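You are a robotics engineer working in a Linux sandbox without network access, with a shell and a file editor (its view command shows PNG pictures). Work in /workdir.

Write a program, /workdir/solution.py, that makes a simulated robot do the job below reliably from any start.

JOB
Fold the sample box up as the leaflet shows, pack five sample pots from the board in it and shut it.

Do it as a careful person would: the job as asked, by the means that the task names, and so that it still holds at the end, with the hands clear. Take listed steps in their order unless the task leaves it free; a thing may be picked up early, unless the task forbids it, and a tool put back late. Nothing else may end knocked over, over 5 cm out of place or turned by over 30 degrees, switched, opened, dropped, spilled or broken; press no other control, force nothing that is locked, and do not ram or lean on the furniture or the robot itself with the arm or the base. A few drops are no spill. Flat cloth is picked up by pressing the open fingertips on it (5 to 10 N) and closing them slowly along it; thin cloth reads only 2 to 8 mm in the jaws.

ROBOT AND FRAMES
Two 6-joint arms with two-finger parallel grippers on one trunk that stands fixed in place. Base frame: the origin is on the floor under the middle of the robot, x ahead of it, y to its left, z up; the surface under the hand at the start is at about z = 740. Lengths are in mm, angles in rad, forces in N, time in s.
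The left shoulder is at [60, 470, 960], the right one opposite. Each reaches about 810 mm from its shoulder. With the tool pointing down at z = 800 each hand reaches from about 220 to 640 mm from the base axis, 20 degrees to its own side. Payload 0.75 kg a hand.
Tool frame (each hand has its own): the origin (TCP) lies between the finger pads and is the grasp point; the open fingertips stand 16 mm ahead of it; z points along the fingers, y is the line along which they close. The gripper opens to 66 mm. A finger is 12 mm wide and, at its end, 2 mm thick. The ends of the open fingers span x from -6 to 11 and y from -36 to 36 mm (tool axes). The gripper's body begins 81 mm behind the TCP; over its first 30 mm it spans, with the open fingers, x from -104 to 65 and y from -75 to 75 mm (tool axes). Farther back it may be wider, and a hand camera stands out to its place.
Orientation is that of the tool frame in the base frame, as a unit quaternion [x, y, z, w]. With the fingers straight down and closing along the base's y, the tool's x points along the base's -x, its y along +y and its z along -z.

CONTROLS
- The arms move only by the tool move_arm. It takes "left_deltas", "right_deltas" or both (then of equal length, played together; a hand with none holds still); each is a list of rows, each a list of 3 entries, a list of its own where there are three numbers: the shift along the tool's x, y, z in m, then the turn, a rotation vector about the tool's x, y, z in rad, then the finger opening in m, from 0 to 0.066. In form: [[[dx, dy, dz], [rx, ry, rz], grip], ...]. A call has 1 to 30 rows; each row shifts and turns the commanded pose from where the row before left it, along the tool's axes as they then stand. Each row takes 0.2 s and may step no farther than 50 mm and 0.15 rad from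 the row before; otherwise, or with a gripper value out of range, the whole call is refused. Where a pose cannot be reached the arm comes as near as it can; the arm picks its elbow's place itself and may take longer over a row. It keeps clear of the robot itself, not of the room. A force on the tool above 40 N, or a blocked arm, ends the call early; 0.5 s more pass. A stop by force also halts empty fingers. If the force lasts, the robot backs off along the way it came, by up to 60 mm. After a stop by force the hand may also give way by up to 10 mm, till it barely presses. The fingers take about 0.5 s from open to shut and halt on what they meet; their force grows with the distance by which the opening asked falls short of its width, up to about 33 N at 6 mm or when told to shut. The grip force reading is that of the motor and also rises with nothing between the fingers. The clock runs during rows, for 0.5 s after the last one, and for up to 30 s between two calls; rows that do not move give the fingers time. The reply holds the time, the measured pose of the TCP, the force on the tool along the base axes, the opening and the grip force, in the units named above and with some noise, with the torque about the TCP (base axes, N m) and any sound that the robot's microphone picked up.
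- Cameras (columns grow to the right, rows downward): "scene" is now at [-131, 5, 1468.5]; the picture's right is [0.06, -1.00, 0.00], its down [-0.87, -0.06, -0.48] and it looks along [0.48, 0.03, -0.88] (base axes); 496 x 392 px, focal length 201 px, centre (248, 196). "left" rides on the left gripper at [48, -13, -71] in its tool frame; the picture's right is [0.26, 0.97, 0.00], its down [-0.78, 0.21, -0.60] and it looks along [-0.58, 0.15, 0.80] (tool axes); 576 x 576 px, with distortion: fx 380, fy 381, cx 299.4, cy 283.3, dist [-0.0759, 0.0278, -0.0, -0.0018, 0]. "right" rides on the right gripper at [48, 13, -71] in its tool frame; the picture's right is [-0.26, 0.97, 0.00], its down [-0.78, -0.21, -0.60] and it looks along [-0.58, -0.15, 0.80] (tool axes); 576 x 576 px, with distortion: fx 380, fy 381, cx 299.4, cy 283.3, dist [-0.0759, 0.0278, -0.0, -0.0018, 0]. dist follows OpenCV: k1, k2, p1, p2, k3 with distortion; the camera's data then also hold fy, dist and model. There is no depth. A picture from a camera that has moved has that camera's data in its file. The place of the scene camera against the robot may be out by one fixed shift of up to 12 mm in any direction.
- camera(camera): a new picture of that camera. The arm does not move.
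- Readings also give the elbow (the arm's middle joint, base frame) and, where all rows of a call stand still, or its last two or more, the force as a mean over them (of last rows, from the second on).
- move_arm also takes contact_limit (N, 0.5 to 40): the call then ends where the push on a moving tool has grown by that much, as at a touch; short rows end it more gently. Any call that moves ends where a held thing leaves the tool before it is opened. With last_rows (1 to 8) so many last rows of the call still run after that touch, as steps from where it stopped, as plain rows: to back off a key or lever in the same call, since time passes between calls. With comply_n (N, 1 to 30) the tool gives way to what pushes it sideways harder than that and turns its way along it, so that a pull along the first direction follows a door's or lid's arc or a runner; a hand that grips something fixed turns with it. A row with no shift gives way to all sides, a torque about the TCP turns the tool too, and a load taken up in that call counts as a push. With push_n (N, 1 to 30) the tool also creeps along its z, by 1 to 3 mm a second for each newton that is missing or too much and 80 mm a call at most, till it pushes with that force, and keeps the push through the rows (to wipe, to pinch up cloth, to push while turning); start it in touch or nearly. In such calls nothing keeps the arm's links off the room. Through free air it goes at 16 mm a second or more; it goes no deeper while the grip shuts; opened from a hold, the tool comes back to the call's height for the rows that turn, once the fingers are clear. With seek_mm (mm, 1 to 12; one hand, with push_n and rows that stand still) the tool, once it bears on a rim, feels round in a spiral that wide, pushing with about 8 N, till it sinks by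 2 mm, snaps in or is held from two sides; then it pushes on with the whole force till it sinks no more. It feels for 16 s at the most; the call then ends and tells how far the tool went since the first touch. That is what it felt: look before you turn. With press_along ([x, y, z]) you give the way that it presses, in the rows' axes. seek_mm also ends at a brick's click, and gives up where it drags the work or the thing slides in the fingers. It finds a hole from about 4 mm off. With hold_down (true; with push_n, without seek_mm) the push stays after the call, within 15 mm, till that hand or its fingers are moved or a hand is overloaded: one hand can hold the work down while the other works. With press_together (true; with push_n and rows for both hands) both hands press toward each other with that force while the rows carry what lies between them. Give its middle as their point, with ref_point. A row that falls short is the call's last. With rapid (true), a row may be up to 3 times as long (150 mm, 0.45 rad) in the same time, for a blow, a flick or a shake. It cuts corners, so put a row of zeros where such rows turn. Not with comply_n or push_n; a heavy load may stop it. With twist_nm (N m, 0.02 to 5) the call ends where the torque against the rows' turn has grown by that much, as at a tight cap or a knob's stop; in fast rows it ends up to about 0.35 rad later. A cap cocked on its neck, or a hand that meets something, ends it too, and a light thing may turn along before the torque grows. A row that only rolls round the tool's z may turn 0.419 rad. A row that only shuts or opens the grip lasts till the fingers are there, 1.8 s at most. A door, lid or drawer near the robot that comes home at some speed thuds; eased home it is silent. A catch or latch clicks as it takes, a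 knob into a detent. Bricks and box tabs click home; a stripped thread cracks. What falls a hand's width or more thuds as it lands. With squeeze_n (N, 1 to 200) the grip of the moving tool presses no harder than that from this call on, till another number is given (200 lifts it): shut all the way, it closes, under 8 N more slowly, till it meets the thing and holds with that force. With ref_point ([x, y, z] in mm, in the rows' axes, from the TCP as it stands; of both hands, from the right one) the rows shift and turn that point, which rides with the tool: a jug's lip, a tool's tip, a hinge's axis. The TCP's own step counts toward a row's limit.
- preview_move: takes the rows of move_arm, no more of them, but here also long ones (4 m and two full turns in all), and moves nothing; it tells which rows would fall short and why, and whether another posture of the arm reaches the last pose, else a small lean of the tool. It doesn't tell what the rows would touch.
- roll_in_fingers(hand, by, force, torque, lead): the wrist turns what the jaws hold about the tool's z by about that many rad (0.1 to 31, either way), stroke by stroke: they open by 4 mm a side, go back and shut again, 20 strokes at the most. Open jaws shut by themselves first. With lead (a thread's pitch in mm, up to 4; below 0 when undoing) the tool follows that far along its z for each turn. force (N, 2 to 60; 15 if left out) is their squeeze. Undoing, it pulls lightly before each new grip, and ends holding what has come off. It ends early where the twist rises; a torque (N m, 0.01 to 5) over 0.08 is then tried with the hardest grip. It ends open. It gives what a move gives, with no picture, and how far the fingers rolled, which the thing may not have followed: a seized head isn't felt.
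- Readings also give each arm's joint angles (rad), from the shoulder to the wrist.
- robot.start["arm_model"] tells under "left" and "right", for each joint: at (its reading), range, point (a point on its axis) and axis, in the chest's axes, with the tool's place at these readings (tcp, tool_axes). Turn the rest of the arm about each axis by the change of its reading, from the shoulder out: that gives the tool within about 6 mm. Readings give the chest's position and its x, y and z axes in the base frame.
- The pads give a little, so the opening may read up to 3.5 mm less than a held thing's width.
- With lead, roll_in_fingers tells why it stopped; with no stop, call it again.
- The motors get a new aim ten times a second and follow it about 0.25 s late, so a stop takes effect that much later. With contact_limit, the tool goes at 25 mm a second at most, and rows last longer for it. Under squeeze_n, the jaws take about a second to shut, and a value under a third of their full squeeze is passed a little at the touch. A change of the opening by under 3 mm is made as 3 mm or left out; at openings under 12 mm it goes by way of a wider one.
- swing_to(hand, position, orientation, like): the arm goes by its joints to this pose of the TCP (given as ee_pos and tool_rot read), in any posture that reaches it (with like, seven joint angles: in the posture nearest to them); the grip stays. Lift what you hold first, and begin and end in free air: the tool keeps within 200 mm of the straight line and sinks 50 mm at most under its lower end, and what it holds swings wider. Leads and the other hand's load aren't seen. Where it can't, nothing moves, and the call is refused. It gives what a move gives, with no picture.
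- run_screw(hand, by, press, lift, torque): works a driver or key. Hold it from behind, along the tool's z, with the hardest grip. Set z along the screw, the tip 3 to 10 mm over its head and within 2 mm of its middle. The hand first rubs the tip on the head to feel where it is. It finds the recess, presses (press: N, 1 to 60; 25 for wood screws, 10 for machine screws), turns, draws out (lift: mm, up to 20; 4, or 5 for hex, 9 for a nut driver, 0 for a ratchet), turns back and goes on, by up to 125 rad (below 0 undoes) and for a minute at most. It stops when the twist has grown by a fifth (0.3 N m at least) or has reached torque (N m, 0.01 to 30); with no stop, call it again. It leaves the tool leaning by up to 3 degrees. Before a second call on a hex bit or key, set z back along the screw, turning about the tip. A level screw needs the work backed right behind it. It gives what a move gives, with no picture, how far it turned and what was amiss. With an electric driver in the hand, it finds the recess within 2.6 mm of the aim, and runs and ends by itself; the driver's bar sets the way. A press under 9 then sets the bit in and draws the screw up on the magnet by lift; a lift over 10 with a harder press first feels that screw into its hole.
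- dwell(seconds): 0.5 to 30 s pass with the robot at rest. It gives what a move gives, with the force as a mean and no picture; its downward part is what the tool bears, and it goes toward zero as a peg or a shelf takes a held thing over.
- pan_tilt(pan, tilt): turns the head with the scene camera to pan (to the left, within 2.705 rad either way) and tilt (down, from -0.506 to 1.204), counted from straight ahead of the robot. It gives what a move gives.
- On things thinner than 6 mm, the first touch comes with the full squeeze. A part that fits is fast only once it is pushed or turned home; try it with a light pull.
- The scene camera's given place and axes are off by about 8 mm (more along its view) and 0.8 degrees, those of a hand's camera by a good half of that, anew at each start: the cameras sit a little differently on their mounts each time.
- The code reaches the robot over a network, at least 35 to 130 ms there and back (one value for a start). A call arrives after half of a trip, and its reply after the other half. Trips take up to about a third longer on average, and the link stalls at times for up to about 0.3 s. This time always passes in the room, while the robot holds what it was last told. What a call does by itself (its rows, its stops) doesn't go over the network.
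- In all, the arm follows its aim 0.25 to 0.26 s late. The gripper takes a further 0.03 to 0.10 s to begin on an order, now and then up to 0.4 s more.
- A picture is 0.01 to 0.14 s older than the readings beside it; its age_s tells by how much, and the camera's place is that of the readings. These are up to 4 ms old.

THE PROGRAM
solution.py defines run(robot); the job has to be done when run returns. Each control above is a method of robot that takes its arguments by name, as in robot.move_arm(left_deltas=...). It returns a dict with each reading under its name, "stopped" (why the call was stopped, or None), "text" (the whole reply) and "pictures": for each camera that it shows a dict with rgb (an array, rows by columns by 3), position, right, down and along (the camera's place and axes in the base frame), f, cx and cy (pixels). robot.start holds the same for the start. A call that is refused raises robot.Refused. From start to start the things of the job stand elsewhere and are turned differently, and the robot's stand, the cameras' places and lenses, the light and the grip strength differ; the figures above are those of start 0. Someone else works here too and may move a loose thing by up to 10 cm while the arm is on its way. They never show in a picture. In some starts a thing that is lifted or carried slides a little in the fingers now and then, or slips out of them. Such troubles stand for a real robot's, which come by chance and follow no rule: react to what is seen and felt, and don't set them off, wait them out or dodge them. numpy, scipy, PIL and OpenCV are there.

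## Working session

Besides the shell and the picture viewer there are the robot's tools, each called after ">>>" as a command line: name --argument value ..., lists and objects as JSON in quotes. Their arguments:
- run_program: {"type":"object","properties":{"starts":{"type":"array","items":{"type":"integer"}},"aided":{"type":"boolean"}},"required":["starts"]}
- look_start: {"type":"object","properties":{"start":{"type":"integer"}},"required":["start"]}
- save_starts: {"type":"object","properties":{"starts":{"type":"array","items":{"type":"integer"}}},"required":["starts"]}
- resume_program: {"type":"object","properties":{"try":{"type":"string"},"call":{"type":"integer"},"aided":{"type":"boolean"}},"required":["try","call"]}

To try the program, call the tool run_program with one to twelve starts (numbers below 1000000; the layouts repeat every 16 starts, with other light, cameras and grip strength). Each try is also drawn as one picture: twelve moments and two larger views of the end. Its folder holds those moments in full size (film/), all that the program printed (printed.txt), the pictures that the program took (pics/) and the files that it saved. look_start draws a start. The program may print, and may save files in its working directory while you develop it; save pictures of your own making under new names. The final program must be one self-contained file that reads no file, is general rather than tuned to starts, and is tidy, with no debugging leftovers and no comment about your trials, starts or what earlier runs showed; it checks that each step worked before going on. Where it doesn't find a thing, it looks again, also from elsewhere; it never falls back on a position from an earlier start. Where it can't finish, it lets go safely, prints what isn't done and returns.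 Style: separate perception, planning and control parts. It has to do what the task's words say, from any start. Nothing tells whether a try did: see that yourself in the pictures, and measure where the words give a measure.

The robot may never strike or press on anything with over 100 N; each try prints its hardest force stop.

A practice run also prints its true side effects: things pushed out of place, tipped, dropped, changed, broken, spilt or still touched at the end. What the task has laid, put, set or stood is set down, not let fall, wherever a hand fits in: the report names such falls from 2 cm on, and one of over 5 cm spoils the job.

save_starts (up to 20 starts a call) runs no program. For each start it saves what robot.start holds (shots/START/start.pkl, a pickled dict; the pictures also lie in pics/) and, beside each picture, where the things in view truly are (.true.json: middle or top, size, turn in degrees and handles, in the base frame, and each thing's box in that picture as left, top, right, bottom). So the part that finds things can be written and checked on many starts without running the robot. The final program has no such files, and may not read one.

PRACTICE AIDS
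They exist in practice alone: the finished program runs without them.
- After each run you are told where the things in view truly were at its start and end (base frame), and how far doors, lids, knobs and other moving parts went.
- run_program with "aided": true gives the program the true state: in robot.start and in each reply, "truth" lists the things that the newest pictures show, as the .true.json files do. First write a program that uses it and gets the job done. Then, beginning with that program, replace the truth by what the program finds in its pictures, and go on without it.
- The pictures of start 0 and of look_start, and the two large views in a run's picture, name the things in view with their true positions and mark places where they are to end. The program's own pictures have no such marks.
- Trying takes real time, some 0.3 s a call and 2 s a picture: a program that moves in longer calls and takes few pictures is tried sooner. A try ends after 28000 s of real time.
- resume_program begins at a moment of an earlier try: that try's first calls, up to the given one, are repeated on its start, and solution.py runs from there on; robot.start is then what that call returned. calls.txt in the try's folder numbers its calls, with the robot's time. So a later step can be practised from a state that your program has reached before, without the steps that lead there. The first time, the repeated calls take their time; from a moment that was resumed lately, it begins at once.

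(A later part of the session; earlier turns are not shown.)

```bash
cd /workdir; sed -n 1,520p src/c_plan.py
```

```text
# ======================================================================================================================
# Planning: room for the arms
# ======================================================================================================================

WRIST_REACH, BODY_MARGIN, HAND_MARGIN, FINGER_MARGIN, AMPLE = 597.0, 8.0, 14.0, 2.0, 20.0


def joint_room(joints):
    """For each posture, how far it is from the ends of the arm's range, in mm at the hand."""
    ends = np.minimum(joints - JOINT_RANGE[:, 0], JOINT_RANGE[:, 1] - joints).min(-1)
    upper = np.linalg.norm(UPPER_ARM)
    bend = joints[..., 2] - np.arctan2(UPPER_ARM[0], UPPER_ARM[2])
    stretch = np.sqrt(upper ** 2 + FOREARM ** 2 + 2 * upper * FOREARM * np.cos(bend))
    return np.minimum(200 * (ends - 0.09), WRIST_REACH - stretch)


def ball_room(balls, world, touching=(), leading=()):
    """For each posture, the mm that hand and forearm have to spare, but for panels that they touch or lead along."""
    clear = np.where(ON_FINGER, np.inf, balls[..., 2] - TABLE_Z - CARD)
    for solid in world.fixtures():
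        clear = np.minimum(clear, solid.distance(balls))
    near = np.full_like(clear, np.inf)
    for name, solid in [*world.box.raised_solids().items(), *enumerate(world.contents())]:
        if name not in leading:
            near = np.minimum(near, np.where(ON_FINGER & (name in touching), np.inf, solid.distance(balls)))
    clear, near = clear - BALL_RADII, near - BALL_RADII
    return np.where(ON_FINGER, 3 * (np.minimum(clear, near) - FINGER_MARGIN),
                    np.minimum(clear - BODY_MARGIN, 3 * (near - 2 * FINGER_MARGIN))).min(-1)


def room_between(balls, others):
    """For each posture of one arm, the mm to spare from all the postures of the other."""
    centres, radii = others.reshape(-1, 3), np.tile(BALL_RADII, others[..., 0, 0].size)
    gaps = np.min([cKDTree(centres[radii == radius]).query(balls)[0] - radius for radius in np.unique(radii)], axis=0)
    return (gaps - BALL_RADII).min(-1) - HAND_MARGIN


def park_joints(hand):
    waist = 40.0 if hand == 'left' else 0.0
    return solve_arm(hand, SHOULDER[hand] + vectors(200 * cosd(waist), 200 * sind(waist), 80), hand_rot(waist + 90))


def plan_travel(hand, start, goal, gap, world, others, laden=False):
    """Joint angles along a free way between two postures, lifting the arm as far as needed."""
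    def spare(joints):
        arm = Arm(hand, joints)
        balls = arm.balls(gap)
        rooms = [ball_room(balls, world), room_between(balls, others)]
        if laden:
            solids = [TABLE, *world.fixtures(), *world.box.solids().values()]
            rooms += [solid.distance(arm.tcp + arm.rot @ PADS) - 1.5 * POT_RADIUS for solid in solids]
        return np.min(rooms, axis=0)

    def least_spare(postures):
        return spare(polyline(postures, 0.06)).min()

    def way_out(joints):
        options = joints + grid((-0.2, 0, 0.2), (0, -0.15, -0.3), (-0.3, 0, 0.3), [0], [0], [0])
        options = options[joint_room(options) >= min(joint_room(joints), 0)]
        return max(options, key=lambda option: (min(least_spare([joints, option]), needed), spare(option[None])[0]))

    def lifting(first, last):
        lifts = sorted(itertools.product((0, 0.12, 0.25, 0.4, 0.6), repeat=2), key=sum)
        drawn_in = [np.r_[end[0], park_joints(hand)[1:3], end[3:]] for end in (first, last)]
        for middle, (one, other) in itertools.product(([], drawn_in), lifts):
            yield [first, first - one * np.eye(6)[1], *middle, last - other * np.eye(6)[1], last]

    def routes():
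        yield from lifting(start, goal)
        for route in lifting(way_out(start), way_out(goal)):
            yield [start, *route, goal]

    at_ends = spare(np.array([start, goal])).min()
    for needed in (min(6.0, at_ends - 1), min(0.0, at_ends - 3)):
        for route in routes():
            if least_spare(route) >= needed:
                return polyline(route, 0.17)[1:]
    raise Trouble(f'there is no free way for the {hand} arm')


def leaning(hand, points, lean, roll):
    """Fingers down, the wrist leaning toward the arm's shoulder."""
    x, y, _ = np.moveaxis(SHOULDER[hand] - points, -1, 0)
    return hand_rot(np.degrees(np.arctan2(y, x)), lean) @ turn(2, roll)


def plan_view(hand, seat, points, distance, world, others, near, taken=()):
    """A posture in which the hand's camera sees most of these points, from another side than in the views taken."""
    target = points.mean(0)
    lean, roll, factor = grid(np.arange(-30, 46, 7.5), np.arange(-180, 180, 15.0), [0.8, 1.0, 1.25]).T
    rots = leaning(hand, target, lean, roll)
    along = rots @ seat.rot[:, 2]
    tcps = target - along * (distance * factor)[:, None] - rots @ seat.origin
    joints = solve_arm(hand, tcps, rots)
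    rays = unit((points - tcps[:, None]) @ rots - seat.origin)
    fingers = hand_balls(FULL_GAP)[BALL_SIDES != 0] - seat.origin
    hidden = ((fingers ** 2).sum(-1) - (rays @ fingers.T) ** 2 < (HAND_BALLS[BALL_SIDES != 0, 3] + 3) ** 2).any(-1)
    seen = ~hidden & (np.abs(rays @ seat.rot[:, :2]).max(-1) < 0.7 * rays @ seat.rot[:, 2])
    merit = (80 * seen.mean(-1) - 60 * np.hypot(along[:, 0], along[:, 1]) ** 2 - 50 * np.abs(factor - 1)
             - 4 * np.abs(joints - near).max(-1))
    for view in taken:
        merit += 25 * np.minimum(np.linalg.norm(rots[:, :, 0] - view.carrier().rot[:, 0], axis=-1), 1.4)
    reachable = np.flatnonzero(joint_room(joints) > 5)
    balls = Arm(hand, joints[reachable]).balls(FULL_GAP)
    free = reachable[(ball_room(balls, world) > 12) & (room_between(balls, others) > 10)
                     & (balls[..., 2].min(-1) > TABLE_Z + 70)]
    return joints[free[np.argmax(merit[free])]] if len(free) else None


# ======================================================================================================================
# Planning: the strokes of each step, in the frame of the box
# ======================================================================================================================

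@dataclass(eq=False)
class Way:
    """One way to do a step: named strokes, the panels that the fingers touch, and the panel angles passed through."""
    strokes: dict
    touching: tuple = ()
    stages: tuple = ({},)
    held_on: tuple = ()
    cost: float = 0.0
    frame: Frame = field(default_factory=lambda: Frame.flat(0, 0, 0))
    leading: tuple = ()
    partners: tuple = ()

    def __post_init__(self):
        self.outline = sum((s[np.unique(np.linspace(0, len(s) - 1, 4).astype(int))] for s in self.strokes.values()),
                           next(iter(self.strokes.values()))[0]).placed(self.frame)


@dataclass
class Plan:
    """A way and the hand that takes it; for the other hand, a pose that holds the box down or a plan of its own."""
    way: Way
    hand: str
    merit: float
    hold: Stroke = None
    partner: 'Plan' = None


def on_flap(radius, angle, inward=0.0):
    """In the frame of a crease, a point of its flap."""
    return vectors(-radius * cosd(angle) + inward * sind(angle), 0,
                   CARD / 2 + radius * sind(angle) + inward * cosd(angle))


def level_tilt(gap, clear=0.0):
    """The tilt at which one finger stands on the card and the other is so far off the table."""
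    return -np.degrees(np.arcsin((CARD - clear) / gap))


def seating(flip, lean, beyond=6.0):
    """One finger comes down on the table beyond a flap's edge, and the hand rocks onto the other, behind the crease."""
    outer = vectors(BEHIND - FULL_GAP, 0, 0)
    rots = hand_rot(0, level_tilt(FULL_GAP) + np.array([-SEAT_ROCK, 0, SEAT_ROCK, SEAT_ROCK]), lean, flip)
    above = np.r_[vectors(-beyond, 0, [75, 45, 22, 12, 7]), ramp([-beyond, 0, 7], 7 * Z, 4)]
    return {'descend': Stroke.of_tip(outer + above, rots[0], FULL_GAP, -flip),
            'outer seat': Stroke.of_tip(outer, rots[0], FULL_GAP, -flip),
            'inner seat': Stroke.of_tip(vectors(BEHIND, 0, CARD), rots[1:], FULL_GAP, flip, force=-SEAT_PUSH * Z)}


def pumping(length, flip, lean, lifts):
    """The outer finger takes the flap by its edge, and the hand rocks on the inner one to lift it.

    The flap keeps a part of each lift, so that the next one, from the next of these angles, takes it higher."""
    strokes = {}
    for number, start in enumerate(lifts):
        anchors = vectors((4 if number else BEHIND) - np.interp(RISES, [4, 22], [0, 2]), 0, CARD)
        to_edge = on_flap(length, start + RISES, -CARD / 2) - anchors
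        slopes, width = np.degrees(np.arctan2(to_edge[:, 2], -to_edge[:, 0])), np.linalg.norm(to_edge, axis=1)
        tilts = slopes - slopes[0] + level_tilt(width[0], TIP_CLEAR + start / 15)
        gaps = width * cosd(slopes - tilts)
        closing = np.r_[FULL_GAP, ramp(FULL_GAP, gaps[0], 5), [gaps[0]] * 3]
        opening = np.minimum(gaps[-1] + 3 + 5 * np.arange(9), FULL_GAP)
        skimming = hand_rot(0, level_tilt(closing, TIP_CLEAR + (start + closing - gaps[0]) / 15), lean, flip)
        pinch = Stroke.of_tip(anchors[0], skimming, closing, flip,
                              np.where(closing > gaps[0], closing, gaps[0] - OVERCLOSE), (3, 0, -15.5))
        rock = Stroke.of_tip(anchors, hand_rot(0, tilts, lean, flip), gaps, flip, gaps[0] - OVERCLOSE / 2, (3, 0, -19))
        ease = Stroke.of_tip(anchors[-1], hand_rot(0, np.linspace(tilts[-1], 2, 9), lean, flip), opening, flip)
        strokes.update({f'pinch {number}': pinch, f'rock {number}': rock,
                        f'ease {number}': (rock[[-1, -1]] + ease).pushing(LIGHT_PUSH)})
    return strokes


def firming(hand, crease):
    """The force to add through a rock: an arm that lifts an edge toward itself tends to lose its footing."""
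    away = np.clip(0.15 + 3 * unit(crease.into(SHOULDER[hand]))[0], 0, 1)
    return away * vectors(5, 0, np.interp(RISES, [22, 36], [-6, 0])) @ crease.rot.T


def forking(length, flip, lean):
    """From the end of the prising, one finger goes under the lifted flap, the other comes down on it, and they shut."""
    tilt, gap, depth = -30.0, 34.0, 20.0
    upward, across = vectors(sind(tilt), 0, cosd(tilt)), vectors(cosd(tilt), 0, -sind(tilt))
    beside = on_flap(length, 19, -CARD / 2) - 3 * across
    under = beside - upward * (beside[2] - 3) / upward[2]
    share, rot = np.linspace(0, 1, 9)[1:], hand_rot(0, tilt, lean, flip)
    fork = Stroke.of_tip(np.linspace(vectors(4 - FULL_GAP, 0, 9), under, 9)[1:],
                         hand_rot(0, 4 + (tilt - 4) * share, lean, flip),
                         FULL_GAP + (gap - FULL_GAP) * share ** 2, -flip)
    inner = on_flap(length - depth, np.array([28, 28, 39, 50, 60, 60, 60]), CARD / 2)
    meet = Stroke.of_tip(np.linspace(under + across * gap, inner[0], 6)[1:-1], rot, np.linspace(gap, 14, 6)[1:-1], flip)
    shut = Stroke.of_tip(inner, rot, [14, 14, 10, 6, CARD, CARD, CARD], flip, [14, 14, 10, 6, 0, 0, 0])
    return {'fork': fork, 'shut': meet + shut}, length - depth


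def swinging(radius, start, end, flip, lean, gap=0.0):
    angles = ramp(start, end, 6)
    return Stroke.of_tip(on_flap(radius, angles), hand_rot(0, angles - 90, lean, flip), gap)


def creasing(start, behind, points, flip, lean):
    """With a standing flap between the fingers, one goes down behind it; the other presses it over by these points."""
    anchor = vectors(behind, 0, CARD)
    over = Stroke.of_tip(anchor + 10 * Z, hand_rot(0, 3, lean, flip), FULL_GAP, flip)
    to_flap = np.r_[vectors([-64], 0, [3]), points - anchor]
    gaps, tilts = np.linalg.norm(to_flap, axis=1), np.degrees(np.arctan2(to_flap[:, 2], -to_flap[:, 0]))
    crease = Stroke.of_tip(anchor, hand_rot(0, tilts, lean, flip), gaps, flip, force=-18 * Z)
    part = Stroke.of_tip(np.linspace(start, anchor + 10 * Z, 7)[1:],
                         hand_rot(0, np.linspace(-15, 3, 7)[1:], lean, flip),
                         np.minimum(np.linspace(0, 80, 7)[1:], FULL_GAP), flip)
    back = replace(crease, grip=gaps + 4)[np.r_[-1, len(gaps) - 1:0:-2]].pushing(LIGHT_PUSH)
    return {'part': part, 'anchor': over.shifted(-10 * Z), 'crease': crease,
            'leave': back + over + over.onward(70 * Z, 20)}


SEAT_ROCK, SEAT_PUSH, SEAT_LEVER, TIP_CLEAR, BEHIND = 2.2, 12.0, 56.0, 0.4, 7.0
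PUMP, OVERCLOSE, SWING, EAR_PEAK, LIGHT_PUSH = 43.0, 11.0, 128.0, 147.0, -10 * Z
FLAP_PEAKS = {'left side': 158.0, 'right side': 158.0, 'left lid wing': 172.0,
              'right lid wing': 172.0, 'lid flap': 116.0}
FLAP_LIFTS, RISES = (0, 17), np.r_[np.linspace(0, 2.1, 5), 3, 4.5, ramp(4.5, PUMP, 3.5)]
LEANS = (0, -12, 12, -24, 24)


def rest_angle(peak):
    """Where a crease springs back to."""
    return 0.65 * (peak - 11)


@functools.cache
def flap_ways(name):
    """Ways to fold a flap while its parent lies flat."""
    panel, peak, ways = PANELS[name], FLAP_PEAKS[name], []
    angles, swing = ramp(70, peak, 8), min(peak, SWING)
    points = np.r_[vectors([-14], 0, [17]), on_flap(np.linspace(24, 30, len(angles)), angles, -CARD / 2)]
    for along, flip, lean in itertools.product((0, -22, 22), (1, -1), LEANS):
        fork, radius = forking(panel.length, flip, lean)
        strokes = {**seating(flip, lean), **pumping(panel.length, flip, lean, FLAP_LIFTS), **fork,
                   'fold': swinging(radius, 60, swing, flip, lean),
                   'return': swinging(radius, swing, rest_angle(swing), flip, lean)}
        if peak > swing:
            strokes.update(creasing(on_flap(radius, rest_angle(swing)), 46, points, flip, lean))
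        else:
            opened = strokes['return'][[-1] * 3].opened(34)
            strokes['leave'] = opened + opened.onward(-60 * opened.rot[0, :, 2], 20)
        ways.append(Way(strokes, (name,), ({name: 60}, {name: swing}), (), abs(along) / 8 + lean ** 2 / 45,
                        panel.frame @ Frame.flat(0, along, 0)))
    return tuple(ways)


@functools.cache
def ear_ways(name):
    """One finger stands inside the ear, and the other comes round it from outside and takes the ear along.

    The first sweep keeps the finger flat on the ear, so that it cannot push the side wall over and jam the ear."""
    ear, side = PANELS[name], PANELS[PANELS[name].parent]
    outward, onward = -side.frame.rot[:, 0], -ear.frame.rot[:, 0]
    corner, push = vectors(side.crease[0], ear.crease[1], CARD), -16 * Z

    def beside_ear(radius, angle, clear):
        radius, angle, clear = (np.reshape(value, (-1, 1)) for value in (radius, angle, clear))
        return (corner + radius * (cosd(angle) * onward - sind(angle) * outward)
                + clear * (sind(angle) * onward + cosd(angle) * outward))

    def sweeping(radius, start, end, least, flip):
        angles = np.r_[[start] * 3, ramp(start, end, 7)]
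        anchor = beside_ear(radius, end, -CARD / 2)[0]
        outer = beside_ear(np.maximum(radius * cosd(end - angles), least), angles,
                           np.r_[28, 20, 13, np.linspace(7, 0, len(angles) - 3)])
        x, y, _ = (anchor - outer).T
        gaps = np.minimum(np.hypot(x, y), FULL_GAP)
        rots = hand_rot(np.degrees(np.arctan2(y, x)), np.interp(gaps, [5, 40], [0, 4]), 0, flip)
        return Stroke.of_tip(anchor, rots, gaps, flip)

    ways = []
    for flip in (1, -1):
        sweeps = [sweeping(*sweep, flip) for sweep in EAR_SWEEPS]
        strokes = {'descend': sweeps[0][[0] * 3].shifted(vectors(0, 0, [75, 45, 15]))}
        for number, (sweep, onward_sweep) in enumerate(zip(sweeps, sweeps[1:] + [None])):
            back = sweep[[-1, -1, -2, -3, -4, -5, -6, -8, -10, 1, 0, 0]].pushing(LIGHT_PUSH)
            if onward_sweep:
                ends = sweep[0] + onward_sweep[0]
                rots = Slerp([0, 4], Rotation.from_matrix(ends.rot))(range(5)).as_matrix()
                above = Stroke.of_tip(np.linspace(*ends.tip, 5) + 10 * Z, rots, FULL_GAP, flip)
            else:
                above = back.onward(70 * Z, 18).pushing(0)
            strokes.update({f'anchor {number}': sweep[0], f'return {number}': back + above,
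                            f'sweep {number}': (sweep + sweep[[-1] * 2].shut()).pushing(push)})
        ways.append(Way(strokes, (name, ear.parent), tuple({name: angle} for angle in (0, 60, EAR_PEAK))))
    return tuple(ways)


EAR_SWEEPS = ((47, 0, 56, 26), (40, 26, 110, 30), (50, 58, EAR_PEAK, 30))
FRONT = ('front wall', 'wall top', 'inner wall', 'left front ear', 'right front ear')
SIDES = ('left side', 'right side')
LID = ('back wall', 'lid', 'left lid wing', 'right lid wing', 'lid flap')
ROLLED, TWIST_TILT = dict.fromkeys(FRONT + SIDES, 90.0), -52.0


def raising(flip, lean):
    """The edge of the inner wall is bent up a little; the outer finger goes under it and lifts the front wall by it.

    The finger keeps to a circle that holds the three panels taut."""
    def outer(points, tilts=-45):
        return Stroke.of_tip(points, hand_rot(0, tilts, lean, flip), FULL_GAP, -flip)

    bending = {**seating(flip, lean),
               **pumping(PANELS['wall top'].length + PANELS['inner wall'].length, flip, lean, FLAP_LIFTS[:1])}
    under = (outer(np.linspace((-109, 0, 6), (-111, 0, 5), 8), np.linspace(-4, -45, 8))
             + outer(polyline([(-105, 0, 5), (-99, 0, 5.5), (-87, 0, 9)], 6.5)))
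    slopes, sink = ramp(1, 86, 5), outer(on_flap(88, ramp(86, 27, 9)))
    return {**{name: stroke.shifted(-PANELS['front wall'].length * X) for name, stroke in bending.items()},
            'stand': under + outer(on_flap(np.interp(slopes, [15, 86], [87, 90]), slopes)), 'sink': sink,
            'enter': sink[[-1] * 4].shifted(np.outer([-70, -45, -20, 0], sink.rot[-1, :, 2]))}


def twisting(flip, lean):
    """The fingers hold inner wall and wall top flat between them, so that only the crease at their tips can give."""
    wall, tilt = TWIST_TILT + 90, TWIST_TILT
    hinge, rot = on_flap(PANELS['front wall'].length, wall), hand_rot(0, tilt, lean, flip)
    gaps, tilts = np.r_[ramp(44, 6, 7), 3, 3, 3], ramp(tilt, tilt + 90, 6)
    insert = Stroke.of_tip(on_flap(ramp(86, PANELS['front wall'].length, 8), wall), rot, 44)
    twist = Stroke.of_tip(hinge, hand_rot(0, tilts, lean, flip), CARD, 0, 0)
    shares = np.linspace(0, 1, 9)[1:]
    part = Stroke.of_tip(on_flap(49 - 4 * shares, wall, -CARD / 2 - 6 * shares),
                         hand_rot(0, tilt + 50 * (1 - shares), lean, flip),
                         np.minimum(130 * shares, FULL_GAP), -flip)
    return {'clamp': insert + Stroke.of_tip(hinge, rot, gaps, 0, gaps * (gaps > CARD)), 'twist': twist,
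            'part': twist[np.flatnonzero(tilts > tilt + 46)[::-1]] + part}


def rolling(flip, lean):
    """The outer finger backs the front wall, the inner one takes the inner wall down, and both squeeze it home."""
    walls = ramp(TWIST_TILT + 85, 90, 7)
    rear = Stroke.of_tip(on_flap(45.5, walls, -CARD / 2), hand_rot(0, TWIST_TILT, lean, flip), FULL_GAP, -flip,
                         force=np.outer(walls / 90, 3 * X))

    def outside(heights, tilts, gaps, grips, inward, down):
        return Stroke.of_tip(vectors(-CARD / 2, 0, heights), hand_rot(0, tilts, lean, flip), gaps, -flip, grips,
                             vectors(inward, 0, np.negative(down)))

    gaps, tilts, heights, down = polyline([(FULL_GAP, TWIST_TILT, 47, 0), (22, -45, 47, 0), (22, -25, 46, 8),
                                           (23, -3, 45, 10), (35, -3, 38, 5), (36, 2, 28, 5), (36, 2, 9, 3)], 4).T
    closing = np.r_[ramp(36, 10, 2), 10, 10, 10]
    opened = outside(12, [4, 2, 0], 34, 34, 0, 0)
    return {'rear': rear, 'roll': outside(heights, tilts, gaps, gaps, 3, down),
            'squeeze': outside(9, np.interp(closing, [10, 26], [-1, 2]), closing,
                               np.minimum(closing, 2 * closing - 26), 3, 3),
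            'shear': outside(9, np.r_[ramp(-2, 7, 1.5), 7, 7], 10, 0, 3, 6),
            'regrip': outside(9, [6, 3, 0, -3, -3, -3, -3, -3], [14] * 4 + [10] * 4, [14] * 4 + [0] * 4, 0, 0),
            'leave': opened + opened.onward(70 * Z, 20)}


@functools.cache
def front_ways():
    """Ways to raise the front wall and to roll it over the ears, with the body of the hand well between the ears."""
    ways, stages = [], ({}, {'front wall': 45}, {'front wall': 75}, ROLLED)
    for flip, lean in itertools.product((1, -1), (0, -11, 11, -18, 18)):
        strokes = {**raising(flip, lean), **twisting(flip, lean), **rolling(flip, lean)}
        for along in 2.5 * flip - 0.78 * lean + np.array([0, -10, 10]):
            frame = PANELS['front wall'].frame @ Frame.flat(0, along, 0)
            ways.append(Way(strokes, FRONT, stages, ('rear of base',), abs(along) / 8 + lean ** 2 / 45, frame, FRONT))
    return tuple(ways)


@functools.cache
def wall_ways(name, angle=80.0, tip=0.0):
    """Ways to take hold of a side wall that stands at about this angle, and to leave it upright."""
    ways, frame = [], PANELS['back wall'].folded(-tip) @ PANELS[name].frame
    for along, flip, lean in itertools.product((0, -30, 30), (1, -1), (0, -20, 20, -34, 34)):
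        cost, lean = abs(along) / 8 + abs(lean) / 3, lean - tip * PANELS[name].frame.rot[1, 1]
        descend = Stroke.of_tip(on_flap(30, angle) + vectors(0, 0, [60, 35, 15, 0]),
                                hand_rot(0, angle - 90, lean, flip), 40)
        upright = swinging(30, angle, 90 if angle == 90 else 97, flip, lean)
        opened = upright[[-1] * 3].opened(34)
        strokes = {'descend': descend, 'hold': descend[[-1] * 4].opened(0),
                   'leave': upright + upright[[-1] * 3] + opened + opened.onward(60 * Z, 20)}
        ways.append(Way(strokes, (name,), cost=cost, frame=frame @ Frame.flat(0, along, 0)))
    return tuple(ways)


@functools.cache
def drag_ways():
    """Ways to drag the flat blank with a fingertip."""
    ways = []
    for heading, y in itertools.product(range(0, 360, 45), (30, 60)):
        descend = Stroke.of_tip(vectors(0, y, CARD + np.array([170, 120, 70, 40, 20, 10])), hand_rot(heading))
        ways.append(Way({'descend': descend, 'hold': descend[-1].shifted(-10 * Z), 'leave': descend[:1:-1]}))
    return tuple(ways)


def grip_ways(box):
    """Sets of ways to move the box: one for each side wall that stands, or else the ways to drag it."""
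    angle, tip = 90.0 if box.angles['front wall'] > 50 else 80.0, ROCKED['base'] if box.rocked else 0.0
    return [wall_ways(name, angle, tip) for name in SIDES if box.angles[name] > 50] or [drag_ways()]


def lid_slope(box):
    """The slope from the foot of the back wall to the end of the lid, to the nearest four degrees."""
    return 4 * round((box.angles['back wall'] + box.angles['lid'] * PANELS['lid'].length / LID_REACH) / 4)


def holding(flip, lean, shapes):
    """Poses on the lid's flap, each for a slope of the lid, an angle of the flap, and a distance from its crease."""
    flat = PANELS['lid flap'].frame
    poses = [Stroke.of_pads(on_flap(radius, angle), hand_rot(0, angle - 90, lean, flip))
             .placed(flat.inverse() @ PANELS['back wall'].folded(slope) @ flat) for slope, angle, radius in shapes]
    return sum(poses[1:], poses[0])


def bending(flip, lean, start, peak, end):
    """The fingers take the lid's flap, move it from the start to the peak and to the end, and let it go.

    A lid in the air may be lower than it seems, so the fingers come wide open and keep low."""
    first, rise, sink = (holding(flip, lean, shapes) for shapes in ([start], ramp(start, peak, 5), ramp(peak, end, 5)))
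    gap, aside = (FULL_GAP, -8 * flip * first.rot[0, :, 1]) if start[0] else (40, np.zeros(3))
    opened = sink[[-1] * 3].opened(34)
    return {'descend': first[[0] * 4].opened(gap).shifted(aside + np.outer([-70, -45, -20, 0], first.rot[0, :, 2])),
            'hold': first[[0] * 6].shifted(np.outer(np.linspace(1, 0, 6), aside)), 'rise': rise, 'sink': sink,
            'leave': opened + opened.onward(-60 * opened.rot[0, :, 2], 20)}


def lifting_lid(flip, lean):
    """The edge of the flat lid is bent up a little; the outer finger goes under it and lifts the lid off the table."""
    def outer(points, tilts=-45, gaps=FULL_GAP):
        return Stroke.of_tip(points, hand_rot(0, tilts, lean, flip), gaps, -flip, gaps * (gaps > CARD))

    under = (outer(np.linspace((-59, 0, 6), (-56, 0, 5), 8), np.linspace(-4, -45, 8))
             + outer(polyline([(-50, 0, 5), (-36, 0, 5), (-25, 0, 7)], 6)))
    slopes = ramp(2, LIFTED[0] + 1, 3)
    lift = outer(LID_REACH * X + on_flap(LID_REACH + np.interp(slopes, [2, 23], [24, 16]), slopes, -CARD / 2))
    return {**seating(flip, lean), **pumping(PANELS['lid flap'].length, flip, lean, FLAP_LIFTS[:1]),
            'lift': under + lift, 'hold': outer(lift.tip[-1], gaps=np.r_[ramp(FULL_GAP, 10, 10), [CARD] * 3])}


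@functools.cache
def back_ways(slope):
    """Ways to raise the back wall by the end of the lid, which is kept taut."""
    ways, stages = [], tuple({'back wall': angle} for angle in (slope, 45, 90))
    for (held_on, cost), flip, lean in itertools.product(LID_HOLDS.items(), (1, -1), LEANS):
        start = (slope, *LIFTED[1:]) if slope > LYING else LIFTED
        strokes = bending(flip, lean, start, (BACK_PEAK, -4, start[2] + 2), (46, -4, start[2] + 2))
        if slope <= LYING:
            strokes = {**lifting_lid(flip, lean), **{name: strokes[name] for name in ('rise', 'sink', 'leave')}}
        ways.append(Way(strokes, (), stages, held_on, cost + lean ** 2 / 45, PANELS['lid flap'].frame, LID))
    return tuple(ways)


@functools.cache
def rock_ways(slope, angle, back):
    """Ways to take the lid by its flap, and to fold that while the box is rocked back, or else to rock it forward."""
    start = (slope, max(angle, 30), 24 if slope else 28)
    peak, end = (((0, FLAP_PEAKS['lid flap'], 26), (0, rest_angle(FLAP_PEAKS['lid flap']), 26)) if back
                 else [(UPRIGHT['back wall'] - 2, angle, 28)] * 2)
    return tuple(Way(bending(flip, lean, start, peak, end), (), (ROCKED, UPRIGHT), (), lean ** 2 / 45,
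                     PANELS['lid flap'].frame, LID) for flip, lean in itertools.product((1, -1), LEANS))


def lid_top(slope, along):
    """A point on the outside of the lid, so far from its hinge, while the back wall stands."""
    return vectors(0, 74 - along * cosd(slope) + CARD / 2 * sind(slope),
                   50.7 + along * sind(slope) + CARD / 2 * cosd(slope))


@functools.cache
def tuck_ways():
    """Ways for the hand in front: it keeps the box from sliding, then takes the lid's edge and tucks the flap in."""
    ways = []
    for (tilt, gap, inmost), flip, lean in itertools.product(((-25, 35, 104), (-15, 40, 97)), (1, -1), LID_LEANS):
        def fork(points, tilts=tilt):
            return Stroke.of_tip(points, hand_rot(90, tilts, lean, flip), gap, flip)

        edge = inmost + 26
        around = polyline([(0, -84, 38), (0, -102, 60), (0, -102, 150), (0, -24, 178)], 14)
        slopes = ramp(50, 25, 2.5)
        pressed = fork(lid_top(np.array([7, 5, 3.5, 2, 1, 0.5]), 128))
        strokes = {'descend': fork(polyline([(0, -92, 110), (0, -86, 38), (0, -77, 36)], 15), -38),
                   'around': fork(around, np.interp(range(len(around)), [3, 9], [-38, tilt])),
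                   'take': fork(np.r_[[(0, -16, 164)], lid_top(slopes, edge - (slopes - 25) / 5)]),
                   'push': fork(lid_top(np.linspace(25, 21, 9), np.linspace(edge, inmost, 9))),
                   'tuck': fork(lid_top(ramp(21, 11, 2), inmost + np.array([0, 0, 1, 2, 3]))),
                   'slip': fork(lid_top(np.linspace(11, 9, 6), np.linspace(inmost + 6, 128, 6))),
                   'press': pressed, 'leave': pressed.onward(20 * Z, 4) + pressed.shifted(20 * Z).onward(60 * Z, 20)}
        ways.append(Way(strokes, FRONT, ({'back wall': 90, 'lid': 65},), cost=abs(lean) / 5, leading=LID))
    return tuple(ways)


@functools.cache
def lid_ways(creased):
    """Ways for the hand behind: one finger sweeps back wall and lid over, and the other ends as a stop behind the wall.

    The wall has to stand before the wings come down on the ears. So the lid is bent from low down, and a lid that is
    creased already is not touched till the wall stands."""
    ways, walls, bent = [], ramp(40, 90, 5), (0, 33, 85)
    if creased:
        points, tilts = polyline([(0, 150, 38), (0, 100, 38), (0, 75.5, 42), (0, 75.5, 55), bent], 5), 42
        gaps = np.clip((82 - points[:, 1]) / cosd(tilts), 8, FULL_GAP)
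    else:
        rising = np.r_[vectors(0, [235, 225, 210], [100, 102, 105]), PANELS['back wall'].frame.out(on_flap(170, walls))]
        sliding, bending = ramp(rising[-1], (0, 75.5, 87), 14), ramp((0, 75.5, 87), bent, 5)
        points = np.r_[rising, sliding, bending]
        tilts = np.interp(range(len(points)), len(rising) - 1 + np.array([0, len(sliding)]), [20, 42])
        gaps = np.interp(range(len(points)), [0, len(rising) - 1], [20, FULL_GAP])
    behind = vectors(0, [79, 76, 74, 73.5], 40)
    _, across, up = (lid_top(28, 54) - behind).T
    for flip, lean in itertools.product((1, -1), LID_LEANS):
        sweep = Stroke.of_tip(points, hand_rot(90, tilts, lean, flip), gaps, -flip)
        stop = Stroke.of_tip(behind, hand_rot(90, np.degrees(np.arctan2(up, -across)), lean, flip),
```

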